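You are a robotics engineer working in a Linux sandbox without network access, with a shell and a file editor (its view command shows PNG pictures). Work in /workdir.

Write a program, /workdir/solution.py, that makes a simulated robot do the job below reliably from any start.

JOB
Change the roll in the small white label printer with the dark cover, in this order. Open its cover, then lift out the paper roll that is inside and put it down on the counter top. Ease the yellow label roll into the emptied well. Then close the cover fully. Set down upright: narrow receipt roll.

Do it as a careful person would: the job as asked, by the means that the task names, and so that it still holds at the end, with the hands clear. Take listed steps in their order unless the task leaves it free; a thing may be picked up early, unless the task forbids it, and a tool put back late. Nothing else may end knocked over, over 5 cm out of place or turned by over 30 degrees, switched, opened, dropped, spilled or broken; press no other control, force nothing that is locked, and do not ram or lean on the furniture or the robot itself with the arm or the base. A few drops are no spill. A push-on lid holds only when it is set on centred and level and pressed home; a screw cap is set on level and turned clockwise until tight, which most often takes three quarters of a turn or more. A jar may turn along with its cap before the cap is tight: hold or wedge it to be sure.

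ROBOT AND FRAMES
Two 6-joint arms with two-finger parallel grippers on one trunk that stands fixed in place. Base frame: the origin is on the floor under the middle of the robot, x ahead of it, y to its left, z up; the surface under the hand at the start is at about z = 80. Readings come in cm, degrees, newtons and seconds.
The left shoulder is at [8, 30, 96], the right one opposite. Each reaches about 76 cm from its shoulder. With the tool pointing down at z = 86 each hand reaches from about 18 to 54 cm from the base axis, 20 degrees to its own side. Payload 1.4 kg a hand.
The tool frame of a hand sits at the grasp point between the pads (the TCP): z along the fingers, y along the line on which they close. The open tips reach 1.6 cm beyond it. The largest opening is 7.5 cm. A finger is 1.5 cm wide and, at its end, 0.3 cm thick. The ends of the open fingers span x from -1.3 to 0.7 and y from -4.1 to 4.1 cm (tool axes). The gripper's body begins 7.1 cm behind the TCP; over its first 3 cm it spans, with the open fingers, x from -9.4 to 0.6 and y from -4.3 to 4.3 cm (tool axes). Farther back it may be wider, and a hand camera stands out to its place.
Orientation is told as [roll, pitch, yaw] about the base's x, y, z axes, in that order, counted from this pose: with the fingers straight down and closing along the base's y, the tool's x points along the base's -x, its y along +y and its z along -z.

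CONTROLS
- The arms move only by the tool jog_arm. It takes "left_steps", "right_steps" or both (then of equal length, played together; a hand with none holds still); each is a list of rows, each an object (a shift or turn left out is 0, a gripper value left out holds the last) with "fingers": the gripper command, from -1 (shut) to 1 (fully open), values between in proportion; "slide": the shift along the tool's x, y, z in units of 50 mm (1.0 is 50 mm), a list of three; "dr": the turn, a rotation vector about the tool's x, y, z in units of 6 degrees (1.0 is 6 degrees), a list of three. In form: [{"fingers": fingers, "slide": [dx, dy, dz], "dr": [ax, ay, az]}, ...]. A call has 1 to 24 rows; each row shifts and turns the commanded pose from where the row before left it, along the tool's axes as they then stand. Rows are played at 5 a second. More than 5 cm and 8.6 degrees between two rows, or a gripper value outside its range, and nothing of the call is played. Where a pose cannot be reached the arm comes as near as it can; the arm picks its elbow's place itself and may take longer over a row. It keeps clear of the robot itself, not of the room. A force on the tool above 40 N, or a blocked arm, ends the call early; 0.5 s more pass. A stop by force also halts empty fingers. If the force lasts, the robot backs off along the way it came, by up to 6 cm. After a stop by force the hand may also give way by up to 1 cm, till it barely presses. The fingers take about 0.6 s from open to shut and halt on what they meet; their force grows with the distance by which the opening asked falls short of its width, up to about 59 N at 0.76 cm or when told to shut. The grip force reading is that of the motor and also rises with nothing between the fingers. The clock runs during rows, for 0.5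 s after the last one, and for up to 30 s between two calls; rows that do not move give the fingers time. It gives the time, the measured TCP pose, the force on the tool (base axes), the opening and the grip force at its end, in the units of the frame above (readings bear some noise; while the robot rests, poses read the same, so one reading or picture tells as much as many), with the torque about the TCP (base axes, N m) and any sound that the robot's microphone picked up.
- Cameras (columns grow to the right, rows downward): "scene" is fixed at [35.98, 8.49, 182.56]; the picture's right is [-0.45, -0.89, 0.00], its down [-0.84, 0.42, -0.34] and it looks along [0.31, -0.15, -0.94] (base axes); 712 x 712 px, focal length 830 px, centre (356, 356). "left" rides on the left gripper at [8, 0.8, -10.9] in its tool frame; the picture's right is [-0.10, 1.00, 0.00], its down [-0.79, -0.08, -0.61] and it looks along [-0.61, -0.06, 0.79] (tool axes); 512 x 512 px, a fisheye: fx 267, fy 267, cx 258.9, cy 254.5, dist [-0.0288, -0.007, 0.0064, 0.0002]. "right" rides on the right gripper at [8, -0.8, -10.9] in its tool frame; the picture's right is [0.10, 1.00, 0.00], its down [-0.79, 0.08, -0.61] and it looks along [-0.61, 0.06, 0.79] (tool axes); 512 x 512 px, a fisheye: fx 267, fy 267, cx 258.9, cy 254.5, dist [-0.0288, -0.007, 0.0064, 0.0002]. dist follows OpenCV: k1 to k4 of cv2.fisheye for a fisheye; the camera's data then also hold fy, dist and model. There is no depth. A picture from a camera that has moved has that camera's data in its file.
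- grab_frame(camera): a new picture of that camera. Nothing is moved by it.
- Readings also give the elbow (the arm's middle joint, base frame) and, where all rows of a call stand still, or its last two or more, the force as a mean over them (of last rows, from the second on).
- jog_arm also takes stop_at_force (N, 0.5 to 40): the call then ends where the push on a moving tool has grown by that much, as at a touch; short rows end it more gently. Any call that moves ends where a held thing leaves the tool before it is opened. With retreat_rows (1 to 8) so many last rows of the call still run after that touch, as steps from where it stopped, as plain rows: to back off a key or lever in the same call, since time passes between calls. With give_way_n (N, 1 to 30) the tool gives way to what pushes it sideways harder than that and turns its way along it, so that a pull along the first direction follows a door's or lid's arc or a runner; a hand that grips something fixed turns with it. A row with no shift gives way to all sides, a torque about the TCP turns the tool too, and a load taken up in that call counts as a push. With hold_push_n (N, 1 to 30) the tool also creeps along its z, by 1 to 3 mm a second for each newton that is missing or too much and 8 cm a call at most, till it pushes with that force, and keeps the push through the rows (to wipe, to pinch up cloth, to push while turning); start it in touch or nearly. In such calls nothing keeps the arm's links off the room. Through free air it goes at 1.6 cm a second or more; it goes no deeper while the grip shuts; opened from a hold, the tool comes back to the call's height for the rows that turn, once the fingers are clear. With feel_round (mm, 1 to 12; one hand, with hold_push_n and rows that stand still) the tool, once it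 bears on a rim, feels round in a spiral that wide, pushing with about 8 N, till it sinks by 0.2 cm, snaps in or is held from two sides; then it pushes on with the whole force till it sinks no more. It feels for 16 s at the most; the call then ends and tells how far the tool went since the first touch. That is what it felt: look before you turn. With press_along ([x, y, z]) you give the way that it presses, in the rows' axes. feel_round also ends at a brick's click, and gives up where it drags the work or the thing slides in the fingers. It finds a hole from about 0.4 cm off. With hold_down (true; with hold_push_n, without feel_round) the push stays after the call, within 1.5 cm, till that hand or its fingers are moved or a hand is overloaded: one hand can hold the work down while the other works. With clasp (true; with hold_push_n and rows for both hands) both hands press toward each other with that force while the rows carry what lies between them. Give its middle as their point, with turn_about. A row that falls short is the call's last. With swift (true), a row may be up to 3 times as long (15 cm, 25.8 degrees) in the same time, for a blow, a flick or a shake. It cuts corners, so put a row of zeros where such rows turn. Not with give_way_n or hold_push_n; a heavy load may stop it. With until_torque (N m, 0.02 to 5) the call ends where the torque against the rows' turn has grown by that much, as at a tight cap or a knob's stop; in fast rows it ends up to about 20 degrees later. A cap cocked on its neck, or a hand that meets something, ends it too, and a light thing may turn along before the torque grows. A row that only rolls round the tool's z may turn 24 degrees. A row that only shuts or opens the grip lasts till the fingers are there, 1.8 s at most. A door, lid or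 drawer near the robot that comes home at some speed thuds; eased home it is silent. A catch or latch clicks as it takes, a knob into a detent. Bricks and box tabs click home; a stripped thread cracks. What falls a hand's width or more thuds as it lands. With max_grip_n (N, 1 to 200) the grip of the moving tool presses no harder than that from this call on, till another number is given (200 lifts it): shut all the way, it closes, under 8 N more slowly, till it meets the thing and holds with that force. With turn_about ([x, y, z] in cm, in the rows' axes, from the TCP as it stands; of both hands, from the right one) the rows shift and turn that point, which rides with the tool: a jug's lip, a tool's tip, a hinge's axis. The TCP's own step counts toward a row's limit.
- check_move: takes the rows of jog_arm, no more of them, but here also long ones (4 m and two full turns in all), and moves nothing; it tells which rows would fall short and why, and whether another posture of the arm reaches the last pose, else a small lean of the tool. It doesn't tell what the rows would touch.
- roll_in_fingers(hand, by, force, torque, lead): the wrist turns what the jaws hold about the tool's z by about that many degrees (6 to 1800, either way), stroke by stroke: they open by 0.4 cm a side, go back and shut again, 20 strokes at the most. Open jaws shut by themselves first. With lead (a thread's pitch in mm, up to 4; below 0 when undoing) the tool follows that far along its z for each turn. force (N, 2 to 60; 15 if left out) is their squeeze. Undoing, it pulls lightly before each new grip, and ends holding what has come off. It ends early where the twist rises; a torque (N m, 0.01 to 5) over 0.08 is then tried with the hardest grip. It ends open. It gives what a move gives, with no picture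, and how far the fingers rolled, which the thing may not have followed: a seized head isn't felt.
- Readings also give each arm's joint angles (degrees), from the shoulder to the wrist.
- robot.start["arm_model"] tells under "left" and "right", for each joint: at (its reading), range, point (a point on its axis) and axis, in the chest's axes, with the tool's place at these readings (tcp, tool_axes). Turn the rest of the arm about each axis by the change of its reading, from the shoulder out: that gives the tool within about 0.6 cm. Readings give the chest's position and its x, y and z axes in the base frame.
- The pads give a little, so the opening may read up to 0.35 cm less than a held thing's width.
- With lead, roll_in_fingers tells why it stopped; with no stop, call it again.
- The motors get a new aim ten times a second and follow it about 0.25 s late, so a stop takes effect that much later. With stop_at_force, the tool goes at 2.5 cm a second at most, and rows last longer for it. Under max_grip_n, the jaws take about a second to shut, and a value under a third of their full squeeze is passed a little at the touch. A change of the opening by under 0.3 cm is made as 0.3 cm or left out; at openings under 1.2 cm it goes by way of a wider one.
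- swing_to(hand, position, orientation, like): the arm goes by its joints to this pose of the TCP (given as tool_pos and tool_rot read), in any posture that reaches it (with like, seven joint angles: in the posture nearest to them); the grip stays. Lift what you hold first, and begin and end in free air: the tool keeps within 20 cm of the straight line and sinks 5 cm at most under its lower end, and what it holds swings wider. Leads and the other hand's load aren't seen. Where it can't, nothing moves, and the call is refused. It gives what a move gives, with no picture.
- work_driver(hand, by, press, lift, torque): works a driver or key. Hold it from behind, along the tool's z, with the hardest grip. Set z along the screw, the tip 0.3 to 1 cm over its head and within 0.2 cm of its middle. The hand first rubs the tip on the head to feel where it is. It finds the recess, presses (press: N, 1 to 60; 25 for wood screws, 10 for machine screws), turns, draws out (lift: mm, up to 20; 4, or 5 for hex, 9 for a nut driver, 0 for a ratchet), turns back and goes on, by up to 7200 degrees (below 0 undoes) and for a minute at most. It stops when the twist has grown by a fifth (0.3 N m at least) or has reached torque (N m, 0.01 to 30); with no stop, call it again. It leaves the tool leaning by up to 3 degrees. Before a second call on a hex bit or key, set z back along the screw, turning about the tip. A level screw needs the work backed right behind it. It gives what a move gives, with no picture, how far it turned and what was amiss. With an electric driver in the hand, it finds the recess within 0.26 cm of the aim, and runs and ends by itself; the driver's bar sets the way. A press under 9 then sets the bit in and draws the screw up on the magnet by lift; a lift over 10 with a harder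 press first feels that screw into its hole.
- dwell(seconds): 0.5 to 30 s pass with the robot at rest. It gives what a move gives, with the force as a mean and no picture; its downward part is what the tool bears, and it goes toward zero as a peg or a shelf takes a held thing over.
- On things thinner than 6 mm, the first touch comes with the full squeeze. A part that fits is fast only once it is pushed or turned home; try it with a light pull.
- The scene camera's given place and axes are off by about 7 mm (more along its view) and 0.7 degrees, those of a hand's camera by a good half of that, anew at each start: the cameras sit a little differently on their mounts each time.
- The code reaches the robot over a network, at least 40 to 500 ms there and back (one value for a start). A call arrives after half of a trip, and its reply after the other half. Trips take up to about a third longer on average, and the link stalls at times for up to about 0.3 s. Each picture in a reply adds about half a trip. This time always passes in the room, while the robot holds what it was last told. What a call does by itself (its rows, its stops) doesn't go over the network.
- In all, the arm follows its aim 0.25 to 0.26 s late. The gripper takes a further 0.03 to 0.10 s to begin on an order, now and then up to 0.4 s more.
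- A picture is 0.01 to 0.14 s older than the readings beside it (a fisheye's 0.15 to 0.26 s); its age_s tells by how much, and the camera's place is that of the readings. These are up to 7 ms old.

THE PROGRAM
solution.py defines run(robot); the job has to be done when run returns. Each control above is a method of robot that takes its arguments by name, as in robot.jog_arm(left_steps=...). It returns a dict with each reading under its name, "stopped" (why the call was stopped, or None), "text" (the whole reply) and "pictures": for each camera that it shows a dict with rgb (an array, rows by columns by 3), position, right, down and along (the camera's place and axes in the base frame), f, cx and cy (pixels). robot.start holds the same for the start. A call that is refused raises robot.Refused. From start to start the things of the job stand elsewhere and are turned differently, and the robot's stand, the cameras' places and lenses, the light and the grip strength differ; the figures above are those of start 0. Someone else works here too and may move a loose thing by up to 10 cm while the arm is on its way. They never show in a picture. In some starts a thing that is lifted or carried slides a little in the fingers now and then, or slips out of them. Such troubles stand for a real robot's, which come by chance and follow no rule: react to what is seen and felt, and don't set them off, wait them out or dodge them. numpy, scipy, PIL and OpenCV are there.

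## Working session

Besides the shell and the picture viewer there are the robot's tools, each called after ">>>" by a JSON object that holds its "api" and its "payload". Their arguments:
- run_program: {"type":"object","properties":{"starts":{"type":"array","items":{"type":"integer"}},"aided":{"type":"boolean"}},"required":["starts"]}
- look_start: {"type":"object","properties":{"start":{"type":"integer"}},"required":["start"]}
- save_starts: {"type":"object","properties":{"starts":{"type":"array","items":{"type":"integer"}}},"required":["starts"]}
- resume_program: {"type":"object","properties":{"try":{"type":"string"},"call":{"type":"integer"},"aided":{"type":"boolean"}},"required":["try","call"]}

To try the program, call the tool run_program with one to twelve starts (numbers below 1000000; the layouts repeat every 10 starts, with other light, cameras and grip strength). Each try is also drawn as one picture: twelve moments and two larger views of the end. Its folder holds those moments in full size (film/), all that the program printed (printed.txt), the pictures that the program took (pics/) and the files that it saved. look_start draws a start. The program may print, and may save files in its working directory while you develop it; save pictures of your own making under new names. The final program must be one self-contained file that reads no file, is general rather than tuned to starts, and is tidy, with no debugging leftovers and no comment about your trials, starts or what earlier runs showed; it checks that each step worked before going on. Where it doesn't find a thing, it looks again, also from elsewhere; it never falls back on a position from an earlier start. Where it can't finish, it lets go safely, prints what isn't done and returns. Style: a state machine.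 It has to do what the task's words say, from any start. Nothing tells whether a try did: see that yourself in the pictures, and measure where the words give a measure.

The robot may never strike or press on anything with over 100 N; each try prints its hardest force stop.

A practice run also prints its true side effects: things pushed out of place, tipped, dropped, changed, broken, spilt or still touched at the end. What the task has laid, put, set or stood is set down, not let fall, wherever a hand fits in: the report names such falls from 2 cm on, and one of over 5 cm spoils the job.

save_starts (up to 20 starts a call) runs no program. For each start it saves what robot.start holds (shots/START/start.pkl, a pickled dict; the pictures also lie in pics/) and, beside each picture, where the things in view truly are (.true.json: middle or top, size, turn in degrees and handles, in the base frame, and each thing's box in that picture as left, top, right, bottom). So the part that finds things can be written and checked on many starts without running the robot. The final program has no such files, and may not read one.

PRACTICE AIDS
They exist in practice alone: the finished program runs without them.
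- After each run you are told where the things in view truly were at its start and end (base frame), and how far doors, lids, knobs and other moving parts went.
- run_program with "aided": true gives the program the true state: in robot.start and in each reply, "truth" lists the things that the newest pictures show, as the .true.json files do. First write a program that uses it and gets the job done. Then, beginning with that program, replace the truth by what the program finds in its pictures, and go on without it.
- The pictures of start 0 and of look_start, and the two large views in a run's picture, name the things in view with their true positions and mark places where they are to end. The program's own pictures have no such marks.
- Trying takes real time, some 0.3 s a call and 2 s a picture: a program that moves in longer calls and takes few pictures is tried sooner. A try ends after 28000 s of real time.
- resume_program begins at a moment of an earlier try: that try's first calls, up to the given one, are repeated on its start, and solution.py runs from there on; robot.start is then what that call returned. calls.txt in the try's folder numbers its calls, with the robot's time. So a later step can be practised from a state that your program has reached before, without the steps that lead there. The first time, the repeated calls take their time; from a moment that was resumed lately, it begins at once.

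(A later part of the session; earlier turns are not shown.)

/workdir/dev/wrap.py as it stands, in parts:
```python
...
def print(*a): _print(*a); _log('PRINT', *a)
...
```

```bash
cd /workdir && sed -n 890,1040p dev/main.py; cat dev/mont.py; cat dev/t6.py
```

```text
        return Frame(foot + height * Z - axes @ seat.p, axes)

    def upright_tilt(self):
        """The tilt at which the held roll stands upright."""
        core = self.held[1].R[:, 2]
        return np.degrees(np.arctan2(core[0], core[2])) % 180

    def set_down(self, goal, opening):
        """Lowers the held roll until it bears, and lets go."""
        arm = self.arm
        arm.move(goal + 1.5 * Z, step=0.7)
        arm.learn_lag(goal + 1.5 * Z)
        for depth in np.arange(0.4, 3.0, 0.6):
            before = arm.tool.p[2]
            arm.move(goal + -depth * Z, step=0.4)
            if before - arm.tool.p[2] < 0.25:
                break
        else:
            raise Setback("the roll met no ground")
        if arm.tool.p[2] - goal.p[2] > 2.0:
            raise Setback("the roll met something above the ground")
        roll, seat = self.held
        roll.frame, resting = arm.tool @ seat, arm.tool
        arm.move(Frame(resting.p, goal.R))
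        self.held = None
        arm.fingers(opening)
        return Frame(resting.p, goal.R)

    def stand_old(self):
        arm, foot = self.arm, self.free_spot()
        goal = self.placing(foot, min(self.upright_tilt(), 54), heading(foot - arm.chain.points[0]))
        arm.travel(self.pose((-14, 0, 6), tilt_of(goal)), goal + 6 * Z)
        self.look(needed=False)
        resting = self.set_down(goal, FULL_OPENING)
        arm.move(resting + 5 * Z, resting + (9 * Z - 3 * X), step=1.5)
        if not (self.spot_roll(self.old, self.look(needed=False), self.old.frame.p) and self.old.upright):
            raise Setback("the old roll does not stand where it was put")
        self.done["stand the old roll on the counter"] = True
        return "take_new"

    def take_new(self):
        arm, roll = self.arm, self.new
        self.search_roll(roll)
        tilt = min(self.well_tilt(), 53)

        def grasp():
            height = ROLL_LENGTH / 2 - WELL_DEPTH + sink_depth(self.well_tilt())
            yaw = heading(roll.frame.p - arm.chain.points[0])
            return Frame(roll.frame.p - height * Z, aim(tilt, yaw)) + turn(Z * yaw) @ (0.2 * X)

        for lift in (9, 4):
            goal = grasp()
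            arm.settle(goal + (lift * Z - 2.5 * unit(goal.R[:, 2] * (1, 1, 0))), 0.5, 1, opening=FULL_OPENING)
            if not self.spot_roll(roll, self.look(needed=False), roll.frame.p):
                raise Setback(f"the {roll.name} is not where it was")
        arm.settle(grasp(), 0.3, 3, step=1.0)
        self.grip(roll)
        arm.move(grasp() + 6 * Z, step=1.5)
        return "load_new"

    def load_new(self):
        arm, tilt = self.arm, self.well_tilt()
        yaw = heading(self.printer.R[:, 0])
        gate = self.pose((-14, 0, 7), tilt)
        arm.travel(Frame((*arm.tool.p[:2], max(arm.tool.p[2], gate.p[2] - 4)), arm.tool.R), gate,
                   self.pose((-4, 0, 8.5), tilt))
        self.look()
        goal = self.placing(self.printer((0, 0, -WELL_DEPTH)), tilt, yaw)
        arm.settle(goal + 7 * Z, 0.3, 2, step=1.5)
        self.look(needed=False)
        arm.settle(goal + 5.8 * Z, 0.25, 2)
        resting = self.set_down(goal, 5.3)
        arm.move(resting + 4 * Z, opening=6.0, step=0.8, rest=0)
        arm.move(resting + 7 * Z, self.pose((-4, 0, 9), tilt))
        if not (self.spot_roll(self.new, self.look(), self.new.frame.p) and in_well(self.printer, self.new.frame.p)):
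            raise Setback("the yellow roll is not in the well")
        self.done["put the yellow roll into the well"] = True
        return "draw_cover"

    def draw_cover(self):
        """Rests the fingers on the tab and draws the cover down along its arc."""
        arm = self.arm
        arm.travel(self.overview(), opening=FULL_OPENING)
        start = self.measure_cover()
        if start < 8:
            return "latch_cover"

        def contact(angle):
            return np.array([FINGER_EDGE, 0, np.interp(angle, (10, 55), (0.6, -0.5))])

        def on_tab(angle, lift=0.0):
            point = cover_frame(angle)((TAB[0, 0] + 0.1, -1, TAB[1, 2] - 0.1))
            least = np.interp(angle, (15, 60), (50, 62))
            return self.pose(point + lift * Z, self.steepest(least, point + 3 * Z, at=contact(angle)),
                             at=contact(angle))

        over = on_tab(start, 3)
        arm.travel(over + (-9 * self.printer.R[:, 0]), opening=0)
        arm.settle(over, 0.5, 2, step=1.5)
        angles = np.linspace(start, 3, int(start / 5) + 2)
        path = [arm.lean(on_tab(a), contact(a), np.interp(a, (25, 50, 68), (1.2, 2.2, 4))) for a in angles]
        arm.play([arm.as_read(on_tab(start)), *path], step=0.8)
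        self.cover = 2.0
        arm.travel(on_tab(3, 4), self.pose((-12, 0, 8), 50))
        if self.measure_cover() > 8:
            raise Setback("the cover did not follow the fingers")
        return "latch_cover"

    def latch_cover(self):
        """Presses on the tab, harder and harder, until the catch clicks."""
        arm, point = self.arm, np.array([-6.1, 0, TAB[1, 2] + 0.4])
        tilt = self.steepest(32, point + 3 * Z, at=TIP_CORNER)
        goal = self.pose(point, tilt, at=TIP_CORNER)
        arm.travel(goal + 3.5 * Z, opening=0)
        self.look(needed=False)
        arm.settle(goal + 1.2 * Z, 0.3, 3, step=1.0)
        arm.heard = ""
        for force in range(3, 37, 3):
            arm.play([arm.lean(goal, TIP_CORNER, force)], step=0.7, rest=0)
            drift = np.linalg.norm((arm.tool(TIP_CORNER) - goal(TIP_CORNER))[:2])
            if "click" in arm.heard or drift > 1.3:
                break
        arm.travel(goal, goal + 4 * Z, self.pose((-13, 0, 8), 50), step=2.0)
        self.cover = 0.0
        if self.measure_cover() > 1.2:
            raise Setback("the cover is still ajar")
        self.done["close the cover"] = True
        return "check"

    def check(self):
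        self.arm.travel(self.overview(), opening=FULL_OPENING)
        return "finished"

    def recover(self, state):
        return "give_up"

    def give_up(self):
        print("Not done: " + "; ".join(step for step, done in self.done.items() if not done))
        return "finished"


def run(robot):
    Job(robot).run()
import sys,glob
from PIL import Image,ImageDraw
d=sorted(glob.glob('/workdir/runs/'+sys.argv[1]+'*'))[0]; pat=sys.argv[2]; S=int(sys.argv[3]) if len(sys.argv)>3 else 512
fs=[f for f in sorted(glob.glob(f'{d}/pics/*{pat}*.png')) if '/000_' not in f]
if len(sys.argv)>4: fs=eval('fs['+sys.argv[4]+']')
nc=min(len(fs),max(1,2048//S)); nr=-(-len(fs)//nc)
im=Image.new('RGB',(S*nc,S*nr))
for i,f in enumerate(fs):
    p=Image.open(f).convert('RGB').resize((S,S),Image.LANCZOS).point(lambda v:255*(v/255)**.7)
    if 'scene' not in f: p=p.rotate(180)
    ImageDraw.Draw(p).text((4,4),f.split('/')[-1],fill=(255,255,0)); im.paste(p,(S*(i%nc),S*(i//nc)))
im.save('/tmp/a.png')
import os; os.environ['OMP_NUM_THREADS']=os.environ['OPENBLAS_NUM_THREADS']='1'
import main,pickle,json,time,sys
from main import *
np.set_printoptions(precision=2,suppress=True,linewidth=200)
MO=pickle.load(open('mounts.pkl','rb'))
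L=[];f0=main.fit_outline
def ff(*a,**k): r=f0(*a,**k);L.append(r);return r
main.fit_outline=ff
def sh():
    o=sorted([(round(float(r[1]),2),int(r[2])) for r in L],reverse=True);L.clear();return o[:1]+o[-1:]
for s in eval(sys.argv[1]):
    st=pickle.load(open(f'../shots/{s}/start.pkl','rb'));T={t['name']:t for k in('scene','right') for t in json.load(open(f'../shots/{s}/pics/000_{k}.true.json'))['things']}
    W=np.array(T['label printer']['centre'])+[0,4.45,5.5];t=time.time()
    v=View(st['pictures']['scene']);P=find_printer(v,0);t1=time.time()-t
    o=[s,None if P is None else np.r_[(P.p-W)[:2],heading(P.R[:,0])],sh()]
    R=type('R',(),{'start':st});a=Arm(R,'right');m0=a.mount;ok=a.calibrate(st['pictures']['right']);o+=[ok,round(np.abs(a.mount.p-m0.p-MO[s][:3]).max(),2) if s<40 else '',sh()[:1]]
    j=Job(R)
    for vv in (v,a.view(st['pictures']['right'])):
        f=find_roll(vv,j.new,P or Frame(W));o+=['|',None if f is None else np.r_[f.p-T['yellow label roll']['centre'],f.R[2,2]],sh()[:1]]
    print(*o,'%.1f %.1f'%(t1,time.time()-t))
```

```bash
cd /workdir && cat dev/main.py dev/wrap.py > solution.py && python -c "import ast;ast.parse(open('solution.py').read())"
```

```text
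(no output)
```

>>> {"api": "run_program", "payload": {"starts": [0], "aided": true}}

```text
start 0: the program ran to its end; ended at 47 s after 27 calls; force stops 0; side effects: none; picture: runs/011_start0/film.png
truly, at the start (base frame, cm): label printer lid middle [65.6, -15.6, 92.2], turned to -0.0 degrees (shut 0.0, open 79.0); narrow receipt roll middle [67.0, -15.6, 88.2], turned 90.0 degrees; sales counter top top [59.5, 25.0, 80.0], turned -90.0 degrees; yellow label roll middle [38.4, -23.1, 82.2], turned -30.0 degrees; label printer well top [67.0, -15.6, 86.0], turned -90.0 degrees; bundle of void invoices middle [38.5, 37.0, 80.3], turned -90.0 degrees; label printer print key middle [60.8, -26.4, 91.7], slid to -0.0 (shut 0.0, open 0.4); label printer middle [67.0, -20.0, 85.5], turned -90.0 degrees; fresh ribbon cassette middle [35.5, -59.0, 81.4], turned -90.0 degrees; label printer power switch middle [72.5, -27.9, 91.5], turned to -7.0 degrees (shut -7.0, open 7.0); banknote counter start key middle [64.3, 52.6, 95.7], slid to -0.0 (shut 0.0, open 0.4); wad of banknotes middle [37.5, 63.0, 80.5], turned -90.0 degrees; uv note checker power switch middle [74.7, 28.0, 94.5], turned to -7.0 degrees (shut -7.0, open 7.0); uv note checker middle [71.8, 35.0, 87.0], turned -90.0 degrees; receipt printer lid middle [71.1, 11.9, 90.2], turned to -0.0 degrees (shut 0.0, open 79.0); dot matrix invoice printer lid middle [70.8, -52.8, 95.0], turned to -0.0 degrees (shut 0.0, open 79.0)
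truly, at the end (base frame, cm): label printer lid middle [71.6, -15.1, 98.3], turned to 65.3 degrees (shut 0.0, open 79.0); narrow receipt roll middle [68.5, -14.8, 88.2], turned 85.0 degrees; sales counter top top [59.5, 25.0, 80.0], turned -90.0 degrees; yellow label roll middle [38.4, -23.1, 82.2], turned -30.0 degrees; label printer well top [68.5, -14.8, 86.0], turned -95.0 degrees; bundle of void invoices middle [38.5, 37.0, 80.3], turned -90.0 degrees; label printer print key middle [61.3, -25.1, 91.7], slid to -0.0 (shut 0.0, open 0.4); label printer middle [68.1, -19.3, 85.5], turned -95.0 degrees; label printer power switch middle [72.8, -27.7, 91.5], turned to -7.0 degrees (shut -7.0, open 7.0); receipt printer print key middle [67.3, 2.1, 89.7], slid to -0.0 (shut 0.0, open 0.4); banknote counter start key middle [64.3, 52.6, 95.7], slid to -0.0 (shut 0.0, open 0.4); wad of banknotes middle [37.5, 63.0, 80.5], turned -90.0 degrees; uv note checker power switch middle [74.7, 28.0, 94.5], turned to -7.0 degrees (shut -7.0, open 7.0); uv note checker middle [71.8, 35.0, 87.0], turned -90.0 degrees; receipt printer power switch middle [77.0, 0.6, 89.5], turned to -7.0 degrees (shut -7.0, open 7.0); receipt printer lid middle [71.1, 11.9, 90.2], turned to -0.0 degrees (shut 0.0, open 79.0)
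truly, parts that move: label printer lid turns from 0 (shut) to 79 (open) degrees: -0 at the start, -0 to 65.3 on the way, 65.3 at the end; label printer print key slides from 0 (shut) to 4 (open) mm: -0 at the start, -0 to -0 on the way, -0 at the end; label printer power switch turns from -7 (shut) to 7 (open) degrees: -7 at the start, -7 to -7 on the way, -7 at the end; banknote counter start key slides from 0 (shut) to 4 (open) mm: -0 at the start, -0 to -0 on the way, -0 at the end; uv note checker power switch turns from -7 (shut) to 7 (open) degrees: -7 at the start, -7 to -7 on the way, -7 at the end; receipt printer lid turns from 0 (shut) to 79 (open) degrees: -0 at the start, -0 to -0 on the way, -0 at the end; dot matrix invoice printer lid turns from 0 (shut) to 79 (open) degrees: -0 at the start, -0 to -0 on the way, -0 at the end; receipt printer print key slides from 0 (shut) to 4 (open) mm: -0 at the start, -0 to -0 on the way, -0 at the end
swing_cover: the cover is not wide open
Not done: open the cover; stand the old roll on the counter; put the yellow roll into the well; close the cover
The roll is changed and the cover is shut.
```

```bash
cd /workdir && cat runs/011_start0/out.txt
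```

```text
== survey 0 t 0 P[67.0,-20.0,85.5]/0.0 W[67.0,-15.6,88.2]/0 Y[38.4,-23.1,82.2]/0 lid -0.0
  spot 0 yellow roll scene True 1.00/60 [-28.51  -7.72  -8.9 ] up true [-28.6   -7.55  -8.8 ] tilt 0
    mv 1 tcp [-26.5  -15.05   4.09] tilt 1 dev [-0.02 -0.03 -0.38] lag [0. 0. 0.] w 7.49 F [0.7, -0.6, -2.3] 
    mv 2 tcp [-15.99  -1.87  13.48] tilt 44 dev [ 0.    0.13 -0.52] lag [0. 0. 0.] w 7.49 F [2.9, 1.1, 0.1] 
  track 3 True 0.99/229 [-0.85  0.15 -0.37  0.87  1.81 -1.52]
  track 4 True 0.99/229 [-0.85  0.15 -0.37  0.88  1.8  -1.51]
== pry_cover 4 t 4.6 P[67.0,-20.0,85.5]/0.0 W[67.0,-15.6,88.2]/0 Y[38.4,-23.1,82.2]/0 lid -0.0
    mv 5 tcp [-15.91  -0.07   8.48] tilt 70 dev [ 0.09 -0.07  0.48] lag [0. 0. 0.] w 0.0 F [-0.7, 0.1, 3.0] 
  track 6 True 0.87/131 [-0.52 -0.08 -0.61  1.31  1.82 -0.6 ]
    mv 7 tcp [-13.94   0.01   2.6 ] tilt 82 dev [0.1  0.01 0.39] lag [0. 0. 0.] w 0.0 F [-0.2, -0.2, 1.9] 
    mv 8 tcp [-13.97  -0.09   2.17] tilt 82 dev [ 0.16 -0.08  0.35] lag [-0.1  -0.01 -0.39] w 0.0 F [0.4, -0.5, 3.5] 
  track 9 True 0.90/96 [-0.27 -0.07 -0.66  1.71  1.43 -0.03]
    mv 10 tcp [-11.2   -0.03   1.37] tilt 82 dev [-0.07 -0.02  0.35] lag [-0.1  -0.01 -0.39] w 0.0 F [-3.7, 0.2, 2.2] 
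  track 11 True 0.91/96 [-0.34  0.13 -0.68  1.79  1.43  0.26]
    mv 12 tcp [-8.18 -0.02  1.43] tilt 82 dev [-0.25 -0.02  0.41] lag [-0.1  -0.01 -0.39] w 0.0 F [-2.9, -0.1, 1.1] 
    mv 13 tcp [-7.76  0.    1.37] tilt 82 dev [-0.17 -0.01  0.37] lag [ 0.25  0.02 -0.41] w 0.0 F [-2.4, 0.5, 1.8] 
  track 14 True 0.91/85 [-0.43  0.37 -0.6   1.33  1.73 -0.08]
    mv 15 tcp [-7.77  0.07  1.29] tilt 81 dev [-0.18  0.06  0.18] lag [ 0.25  0.02 -0.41] w 1.4 F [-1.6, 1.0, 4.9] 
    mv 16 tcp [-7.62  0.06  2.72] tilt 83 dev [-0.03  0.05  0.21] lag [ 0.25  0.02 -0.41] w 4.17 F [1.4, 1.4, -2.7] 
  track 17 True 0.93/88 [-0.44  0.22 -0.62  1.78  1.86  0.4 ]
  cover 11.6 0.56/32 P[67.0,-20.0,85.5]/0.0 W[67.0,-15.5,88.2]/0 Y[38.4,-23.1,82.2]/0 lid 11.6
== swing_cover 17 t 24.9 P[67.0,-20.0,85.5]/0.0 W[67.0,-15.5,88.2]/0 Y[38.4,-23.1,82.2]/0 lid 11.6
    mv 18 tcp [-7.7  -0.12  2.18] tilt 81 dev [-0.09  0.02 -0.31] lag [ 0.25  0.02 -0.41] w 0.0 F [0.4, 1.0, -1.9] 
    mv 19 tcp [-7.79 -0.05  0.59] tilt 77 dev [-0.22 -0.07 -0.72] lag [ 0.25  0.02 -0.41] w 0.0 F [-0.7, -1.0, -3.2] 
    mv 20 tcp [-7.75 -0.05  1.68] tilt 77 dev [-0.15 -0.12 -0.76] lag [0.22 0.07 0.72] w 0.0 F [-0.9, -0.3, -2.8] 
    mv 21 tcp [-5.14  0.14  1.94] tilt 77 dev [-0.54  0.06 -0.6 ] lag [0.22 0.07 0.72] w 0.0 F [-5.4, 0.0, 1.6] 
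    mv 22 tcp [-1.33  1.09  6.11] tilt 72 dev [-1.42  1.   -3.39] lag [0.22 0.07 0.72] w 0.0 F [-9.1, -0.7, -1.8] 
    mv 23 tcp [1.52 0.59 8.42] tilt 75 dev [-1.19  1.59 -3.97] lag [ 1.42 -1.    3.  ] w 0.0 F [-7.8, 0.0, -2.2] 
    mv 24 tcp [1.56 0.48 8.51] tilt 75 dev [-0.91  2.07 -3.88] lag [ 1.19 -1.59  3.  ] w 0.0 F [-1.2, 2.1, -0.8] 
    mv 25 tcp [1.53 0.38 8.55] tilt 76 dev [-0.67  2.38 -3.84] lag [ 0.91 -2.    3.  ] w 0.0 F [1.5, 3.5, -1.9] 
    mv 26 tcp [-16.12  -2.25  14.02] tilt 45 dev [-0.12 -0.25  0.02] lag [0. 0. 0.] w 7.49 F [-4.7, -2.3, -4.1] 
  track 27 True 0.99/187 [-2.03 -2.33 -0.33  1.11  1.51  4.08]
  cover 62.7 0.73/46 P[68.1,-19.3,85.5]/-5.0 W[68.5,-14.8,88.2]/0 Y[38.4,-23.1,82.2]/0 lid 65.3
PRINT swing_cover: the cover is not wide open
== recover 27 t 45.9 P[68.1,-19.3,85.5]/-5.0 W[68.5,-14.8,88.2]/0 Y[38.4,-23.1,82.2]/0 lid 65.3
== give_up 27 t 45.9 P[68.1,-19.3,85.5]/-5.0 W[68.5,-14.8,88.2]/0 Y[38.4,-23.1,82.2]/0 lid 65.3
PRINT Not done: open the cover; stand the old roll on the counter; put the yellow roll into the well; close the cover
PRINT The roll is changed and the cover is shut.
END P[68.1,-19.3,85.5]/-5.0 W[68.5,-14.8,88.2]/0 Y[38.4,-23.1,82.2]/0 lid 65.3 cpu 2 calls 27
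```

View /workdir/runs/011_start0/film.png

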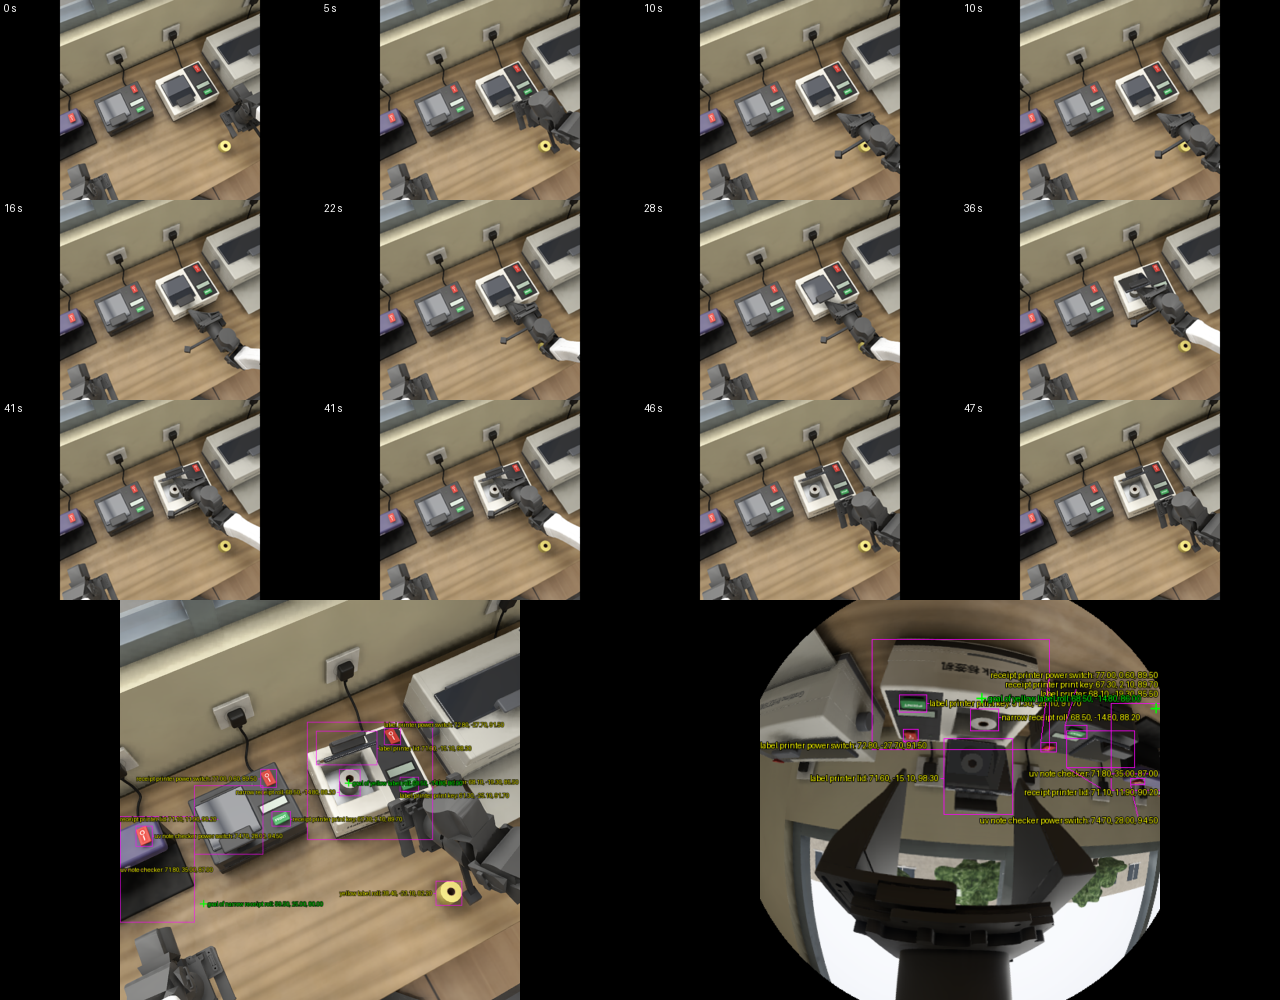

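```bash
cd /workdir && ls runs/011_start0/film runs/011_start0/pics; cat runs/011_start0/calls.txt | cut -c1-150; python - <<'E'
from PIL import Image
import glob
fs=sorted(glob.glob('runs/011_start0/film/*'))
im=Image.new('RGB',(1800,600))
for i,f in enumerate(fs[6:9]):
    p=Image.open(f);print(p.size); w,h=p.size
    im.paste(p.crop((int(w*.4),int(h*.25),int(w*.9),int(h*.75))).resize((600,600),Image.LANCZOS),(600*i,0))
im.save('/tmp/a.png')
E
```

```text
runs/011_start0/film:
00_0s.png
01_5s.png
02_10s.png
03_10s.png
04_16s.png
05_22s.png
06_28s.png
07_36s.png
08_41s.png
09_41s.png
10_46s.png
11_47s.png

runs/011_start0/pics:
000_left.json
000_left.png
000_right.json
000_right.png
000_scene.json
000_scene.png
003_right.json
003_right.png
005_right.json
005_right.png
008_right.json
008_right.png
011_right.json
011_right.png
014_right.json
014_right.png
017_right.json
017_right.png
021_right.json
021_right.png
034_right.json
034_right.png
1 1.9 s jog_arm
2 4.6 s jog_arm
3 5.0 s grab_frame
4 6.4 s grab_frame
5 10.5 s jog_arm
6 10.9 s grab_frame
7 12.9 s jog_arm
8 14.2 s jog_arm
9 14.7 s grab_frame
10 16.4 s jog_arm
11 16.9 s grab_frame
12 19.0 s jog_arm
13 20.4 s jog_arm
14 20.8 s grab_frame
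15 22.2 s jog_arm
16 24.9 s jog_arm
17 25.3 s grab_frame
18 27.8 s jog_arm
19 29.4 s jog_arm
20 30.7 s jog_arm
21 32.4 s jog_arm
22 35.6 s jog_arm
23 38.5 s jog_arm
24 39.8 s jog_arm
25 41.2 s jog_arm
26 45.9 s jog_arm
27 46.4 s grab_frame
(640, 400)
(640, 400)
(640, 400)
```

View /tmp/a.png

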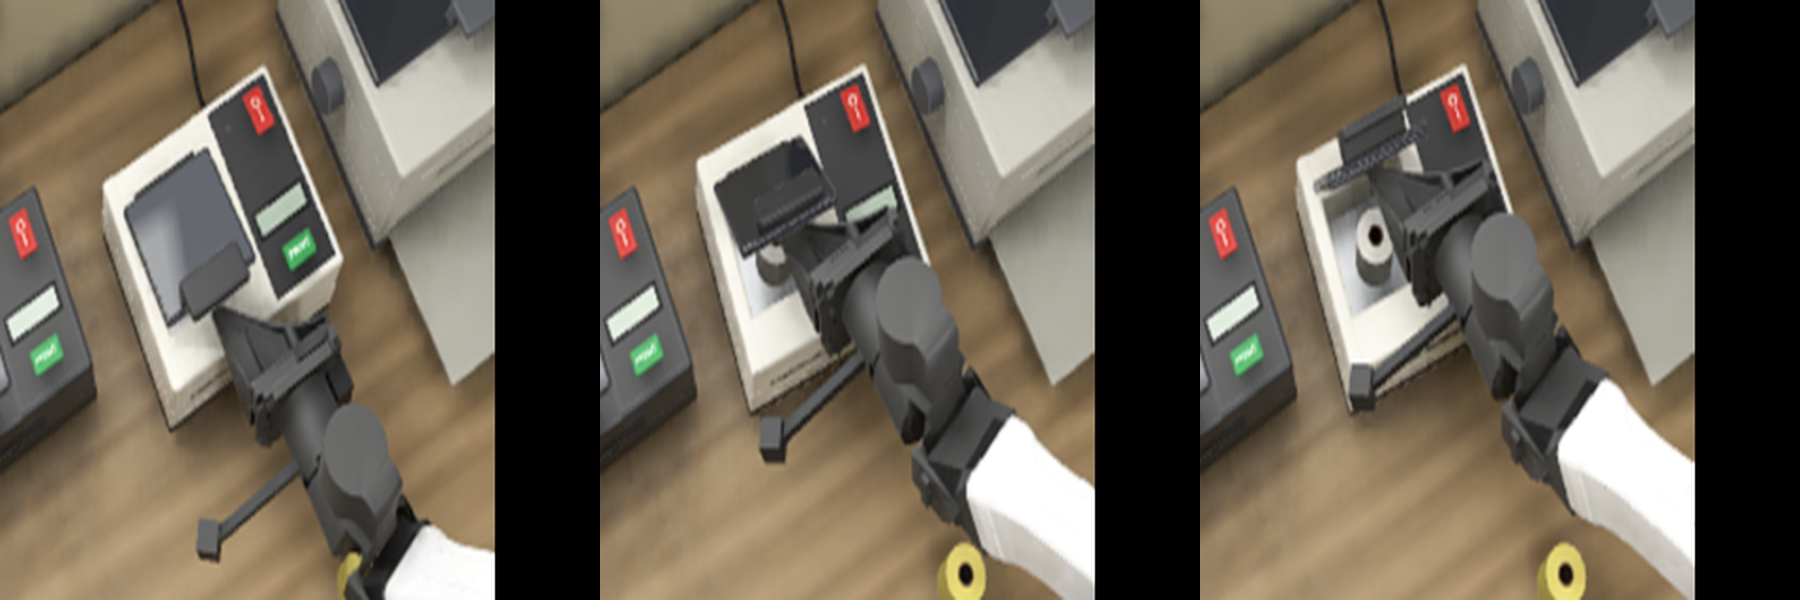

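```bash
cd /workdir && cat dev/e3.py | head -70; ls runs/007_start0; cat runs/007_start0/out.txt 2>/dev/null | cut -c1-220 | head -60
```

```text
def run(robot):
    a=A(robot)
    T={t['name']:t for t in robot.start['truth']}
    w=np.array(T['label printer']['centre'])+[0,4.45,0]; w[2]=91
    log=[]
    def snap():
        r=robot.grab_frame(camera='right'); log.append(({k:v for k,v in a.r.items() if k!='pictures'},r))
    a.go(a.p+[0,0,8]); a.go([40,-25,104],pose(45))
    for f in (1,0.45,-0.2,-1,1):
        a.go(a.p,fingers=f); a.go(a.p); snap()
    for d,t,y,s in [((-16,0,14),45,0,0),((-12,-4,16),45,5,0),((-14,-10,12),50,25,0),((-18,8,12),50,-15,0),((-20,0,6),55,0,0),((-14,0,4),65,0,0),((-16,0,3),80,0,90),((-14,0,10),70,0,90),((-10,-4,15),62,10,60),((-8,0,18),55,0,0)]:
        a.go(w+d,pose(t,y,s)); snap()
    pickle.dump(log,open('log.pkl','wb'))
calls.txt
film
film.png
log.pkl
out.txt
pics
printed.txt
solution.py
 t 64.0 cmd [ 65.9 -15.1 100. ] d [-0.12  0.15  0.22] drot [-0.37 -0.32 -0.26] F [-12.7, -4.0, -4.5] w 5.67 0.0 stop None lid [77.4] []
   snap right [('label printer lid', 77.4, [72.4, -15.4, 98.6], None), ('narrow receipt roll', None, [67.9, -15.1, 88.2], 0), ('yellow label roll', None, [38.4, -23.1, 82.2], 0)]
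   snap left [('label printer lid', 77.4, [72.4, -15.4, 98.6], None), ('narrow receipt roll', None, [67.9, -15.1, 88.2], 0), ('yellow label roll', None, [38.4, -23.1, 82.2], 0)]
 t 67.1 cmd [ 67.9 -15.1  95. ] d [-0.05  0.09  0.09] drot [-0.91  0.14 -0.07] F [-4.7, -0.5, -0.2] w 5.67 0.0 stop None lid [77.4] []
   snap right [('label printer lid', 77.4, [72.4, -15.4, 98.6], None), ('narrow receipt roll', None, [67.9, -15.1, 88.2], 0), ('yellow label roll', None, [38.4, -23.1, 82.2], 0)]
 t 70.1 cmd [ 68.1 -15.1  89. ] d [0.24 0.17 0.73] drot [-0.51 -1.13  0.01] F [7.0, 2.1, 3.4] w 5.67 0.1 stop None lid [77.5] []
   snap right [('label printer lid', 77.5, [72.4, -15.4, 98.6], None), ('narrow receipt roll', None, [67.9, -15.1, 88.2], 0), ('yellow label roll', None, [38.4, -23.1, 82.2], 0)]
   snap left [('label printer lid', 77.5, [72.4, -15.4, 98.6], None), ('narrow receipt roll', None, [67.9, -15.1, 88.2], 0), ('yellow label roll', None, [38.4, -23.1, 82.2], 0)]
 t 73.5 cmd [ 68.1 -15.1  89. ] d [0.06 0.08 0.34] drot [-0.55 -0.53  0.01] F [-1.1, 0.3, 1.5] w 4.3 16.8 stop None lid [77.4] []
 t 74.7 cmd [ 68.1 -15.1  89. ] d [0.06 0.08 0.34] drot [-0.55 -0.53  0.01] F [-1.9, 0.4, 0.8] w 4.3 16.6 stop None lid [77.4] []
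   snap right [('label printer lid', 77.4, [72.4, -15.4, 98.6], None), ('narrow receipt roll', None, [67.9, -15.1, 88.3], 0), ('yellow label roll', None, [38.4, -23.1, 82.2], 0)]
   snap left [('label printer lid', 77.4, [72.4, -15.4, 98.6], None), ('narrow receipt roll', None, [67.9, -15.1, 88.3], 0), ('yellow label roll', None, [38.4, -23.1, 82.2], 0)]
 t 78.2 cmd [ 68.1 -15.1  97. ] d [-0.1  -0.02 -0.3 ] drot [-0.88  0.55  0.01] F [-9.4, -2.0, -4.0] w 4.3 16.4 stop None lid [77.5] []
   snap right [('label printer lid', 77.5, [72.4, -15.4, 98.6], None), ('narrow receipt roll', None, [67.7, -15.1, 95.6], 1), ('yellow label roll', None, [38.4, -23.1, 82.2], 0)]
   snap left [('label printer lid', 77.5, [72.4, -15.4, 98.6], None), ('narrow receipt roll', None, [67.7, -15.1, 95.6], 1), ('yellow label roll', None, [38.4, -23.1, 82.2], 0)]
 t 82.5 cmd [ 46. -10.  97.] d [-0.37 -0.17 -0.99] drot [-1.27  1.79  0.34] F [5.9, 2.0, 1.1] w 4.3 16.2 stop None lid [77.5] []
   snap right [('label printer lid', 77.5, [72.4, -15.4, 98.6], None), ('narrow receipt roll', None, [45.4, -10.7, 94.9], 2), ('yellow label roll', None, [38.4, -23.1, 82.2], 0)]
 t 85.0 cmd [ 46. -10.  86.] d [-0.37 -0.19 -0.08] drot [-0.59  0.7   0.27] F [0.5, 0.9, 2.1] w 4.3 15.9 stop None lid [77.5] []
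   snap right [('label printer lid', 77.5, [72.4, -15.4, 98.6], None), ('narrow receipt roll', None, [45.4, -10.7, 84.9], 1), ('yellow label roll', None, [38.4, -23.1, 82.2], 0)]
down t 87.5 cmd [ 46. -10.  84.] d [-0.31 -0.15 -0.1 ] drot [-0.67  0.79  0.19] F [0.6, 0.5, 1.2] w 4.3 16.4 stop None lid [77.5] []
down t 88.6 cmd [ 46.  -10.   83.5] d [-0.27 -0.14 -0.12] drot [-0.65  0.69  0.19] F [-0.6, 0.2, 2.0] w 4.3 16.5 stop None lid [77.5] []
down t 89.7 cmd [ 46. -10.  83.] d [-0.01 -0.01  0.23] drot [-0.27  0.05  0.09] F [-1.0, 0.0, 2.0] w 4.3 15.8 stop None lid [77.5] []
down t 90.8 cmd [ 46.  -10.   82.5] d [0.27 0.16 0.75] drot [ 0.12 -0.69  0.1 ] F [0.0, 0.2, 3.7] w 4.3 15.7 stop None lid [77.5] []
   snap right [('label printer lid', 77.5, [72.4, -15.4, 98.6], None), ('narrow receipt roll', None, [46.1, -10.3, 82.3], 0), ('yellow label roll', None, [38.4, -23.1, 82.2], 0)]
   snap scene [('label printer lid', 77.5, [72.4, -15.4, 98.6], None), ('narrow receipt roll', None, [46.1, -10.3, 82.3], 0), ('yellow label roll', None, [38.4, -23.1, 82.2], 0)]
 t 94.0 cmd [ 46.  -10.   82.5] d [0.28 0.23 0.8 ] drot [ 0.14 -0.79  0.1 ] F [0.5, -0.3, -0.3] w 7.49 0.0 stop None lid [77.5] []
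   snap right [('label printer lid', 77.5, [72.4, -15.4, 98.6], None), ('narrow receipt roll', None, [46.1, -10.3, 82.2], 0), ('yellow label roll', None, [38.4, -23.1, 82.2], 0)]
 t 96.2 cmd [ 44.  -10.   89.5] d [-0.3  -0.56 -1.16] drot [-1.44  1.25  0.44] F [0.9, -0.4, -4.0] w 7.49 0.0 stop None lid [77.5] []
   snap right [('label printer lid', 77.5, [72.4, -15.4, 98.6], None), ('narrow receipt roll', None, [46.1, -10.3, 82.2], 0), ('yellow label roll', None, [38.4, -23.1, 82.2], 0)]
 t 99.2 cmd [ 35.4 -23.1  92.2] d [0.1  0.02 0.07] drot [-0.9  -0.07 -0.07] F [2.8, 2.8, 0.2] w 7.49 0.1 stop None lid [77.5] []
   snap right [('label printer lid', 77.5, [72.4, -15.4, 98.6], None), ('narrow receipt roll', None, [46.1, -10.3, 82.2], 0), ('yellow label roll', None, [38.4, -23.1, 82.2], 0)]
 t 101.4 cmd [ 36.4 -23.1  86.2] d [-0.09 -0.15  0.16] drot [-0.84 -0.05 -0.1 ] F [0.3, 0.8, 3.5] w 7.49 0.0 stop None lid [77.5] []
   snap right [('label printer lid', 77.5, [72.4, -15.4, 98.6], None), ('narrow receipt roll', None, [46.1, -10.3, 82.2], 0), ('yellow label roll', None, [38.4, -23.1, 82.2], 0)]
 t 103.8 cmd [ 38.6 -23.1  83. ] d [-0.56 -0.28 -0.09] drot [-1.08  0.82 -0.06] F [-3.0, 0.7, 2.1] w 7.49 0.0 stop None lid [77.5] []
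   snap right [('label printer lid', 77.5, [72.4, -15.4, 98.6], None), ('narrow receipt roll', None, [46.1, -10.3, 82.2], 0), ('yellow label roll', None, [38.4, -23.1, 82.2], 0)]
 t 107.8 cmd [ 38.6 -23.1  83. ] d [-0.44 -0.26 -0.08] drot [-0.84  0.96  0.14] F [-0.5, 1.0, 1.1] w 4.3 16.6 stop None lid [77.5] []
 t 109.0 cmd [ 38.6 -23.1  83. ] d [-0.44 -0.27 -0.08] drot [-0.84  0.96  0.14] F [-1.9, 0.2, 1.3] w 4.3 16.1 stop None lid [77.5] []
   snap right [('label printer lid', 77.5, [72.4, -15.4, 98.6], None), ('narrow receipt roll', None, [46.1, -10.3, 82.2], 0), ('yellow label roll', None, [38.4, -23.4, 82.3], 0)]
 t 111.4 cmd [ 38.6 -23.1  91. ] d [-0.35 -0.3  -0.7 ] drot [-1.03  1.64  0.07] F [0.8, -0.5, -2.9] w 4.3 16.9 stop None lid [77.5] []
   snap right [('label printer lid', 77.5, [72.4, -15.4, 98.6], None), ('narrow receipt roll', None, [46.1, -10.3, 82.2], 0), ('yellow label roll', None, [38.5, -23.6, 89.5], 1)]
 t 114.7 cmd [ 53.9 -15.1 100. ] d [-0.28 -0.34 -0.48] drot [-1.02  0.73  0.56] F [-8.4, -3.8, -3.4] w 4.3 16.3 stop None lid [77.5] []
   snap right [('label printer lid', 77.5, [72.4, -15.4, 98.6], None), ('narrow receipt roll', None, [46.1, -10.3, 82.2], 0), ('yellow label roll', None, [53.9, -15.8, 98.8], 1)]
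 t 117.2 cmd [ 64.9 -15.1  99. ] d [-0.36  0.   -0.16] drot [-0.93  0.34  0.03] F [-11.2, -3.5, -4.6] w 4.3 16.6 stop None lid [77.5] []
   snap right [('label printer lid', 77.5, [72.4, -15.4, 98.6], None), ('narrow receipt roll', None, [46.1, -10.3, 82.2], 0), ('yellow label roll', None, [64.8, -15.1, 98.2], 1)]
   snap left [('label printer lid', 77.5, [72.4, -15.4, 98.6], None), ('narrow receipt roll', None, [46.1, -10.3, 82.2], 0), ('yellow label roll', None, [64.8, -15.1, 98.2], 1)]
 t 120.0 cmd [ 67.9 -15.1  96. ] d [-0.34 -0.05 -0.14] drot [-0.93  0.34  0.03] F [-10.5, -2.6, -4.2] w 4.3 16.9 stop None lid [77.5] []
   snap right [('label printer lid', 77.5, [72.4, -15.4, 98.6], None), ('narrow receipt roll', None, [46.1, -10.3, 82.2], 0), ('yellow label roll', None, [67.9, -15.2, 95.1], 1)]
down t 123.2 cmd [ 67.9 -15.1  91. ] d [-0.36 -0.07 -0.84] drot [-1.26  1.32 -0.06] F [4.2, 1.3, 1.0] w 4.3 16.5 stop None lid [77.5] []
down t 124.7 cmd [ 67.9 -15.1  89.5] d [-0.34 -0.1  -0.45] drot [-1.11  1.03 -0.02] F [5.7, 1.4, 0.3] w 4.3 16.2 stop None lid [77.5] []
down t 125.8 cmd [ 67.9 -15.1  89. ] d [-0.21 -0.06 -0.03] drot [-1.01  0.54 -0.04] F [2.4, 1.3, 0.8] w 4.3 16.2 stop None lid [77.5] []
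down t 127.0 cmd [ 67.9 -15.1  88.5] d [0.06 0.   0.49] drot [-0.75 -0.35 -0.02] F [3.3, 2.7, 1.9] w 4.3 16.5 stop None lid [77.5] []
   snap right [('label printer lid', 77.5, [72.4, -15.4, 98.6], None), ('narrow receipt roll', None, [46.1, -10.3, 82.2], 0), ('yellow label roll', None, [68.3, -15.1, 88.3], 1)]
   snap left [('label printer lid', 77.5, [72.4, -15.4, 98.6], None), ('narrow receipt roll', None, [46.1, -10.3, 82.2], 0), ('yellow label roll', None, [68.3, -15.1, 88.3], 1)]
 t 130.1 cmd [ 67.9 -15.1  88.5] d [0.1  0.39 0.8 ] drot [-0.65 -0.84  0.25] F [-0.5, 0.6, 1.7] w 5.46 0.1 stop None lid [77.5] []
 t 131.2 cmd [ 67.9 -15.1  88.5] d [0.1  0.39 0.81] drot [-0.65 -0.84  0.25] F [0.2, 1.4, 1.7] w 5.46 0.0 stop None lid [77.5] []
 t 133.9 cmd [ 66.9 -15.1  96.5] d [-0.11  0.07 -1.67] drot [-1.26  1.22  0.33] F [-4.7, -1.9, -3.7] w 5.71 0.0 stop None lid [77.5] []
   snap right [('label printer lid', 77.5, [72.4, -15.3, 98.6], None), ('narrow receipt roll', None, [46.1, -10.3, 82.2], 0), ('yellow label roll', None, [68.3, -15.1, 88.2], 0)]
 t 137.2 cmd [ 59.9 -15.1 106. ] d [ 0.05  0.16 -0.94] drot [-1.06  0.99  0.13] F [-0.1, -0.8, -1.0] w 2.69 0.0 stop None lid [77.5] []
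   snap right [('label printer lid', 77.5, [72.4, -15.3, 98.6], None), ('narrow receipt roll', None, [46.1, -10.3, 82.2], 0), ('yellow label roll', None, [68.3, -15.1, 88.2], 0)]
   snap left [('label printer lid', 77.5, [72.4, -15.3, 98.6], None), ('narrow receipt roll', None, [46.1, -10.3, 82.2], 0), ('yellow label roll', None, [68.3, -15.1, 88.2], 0)]
```

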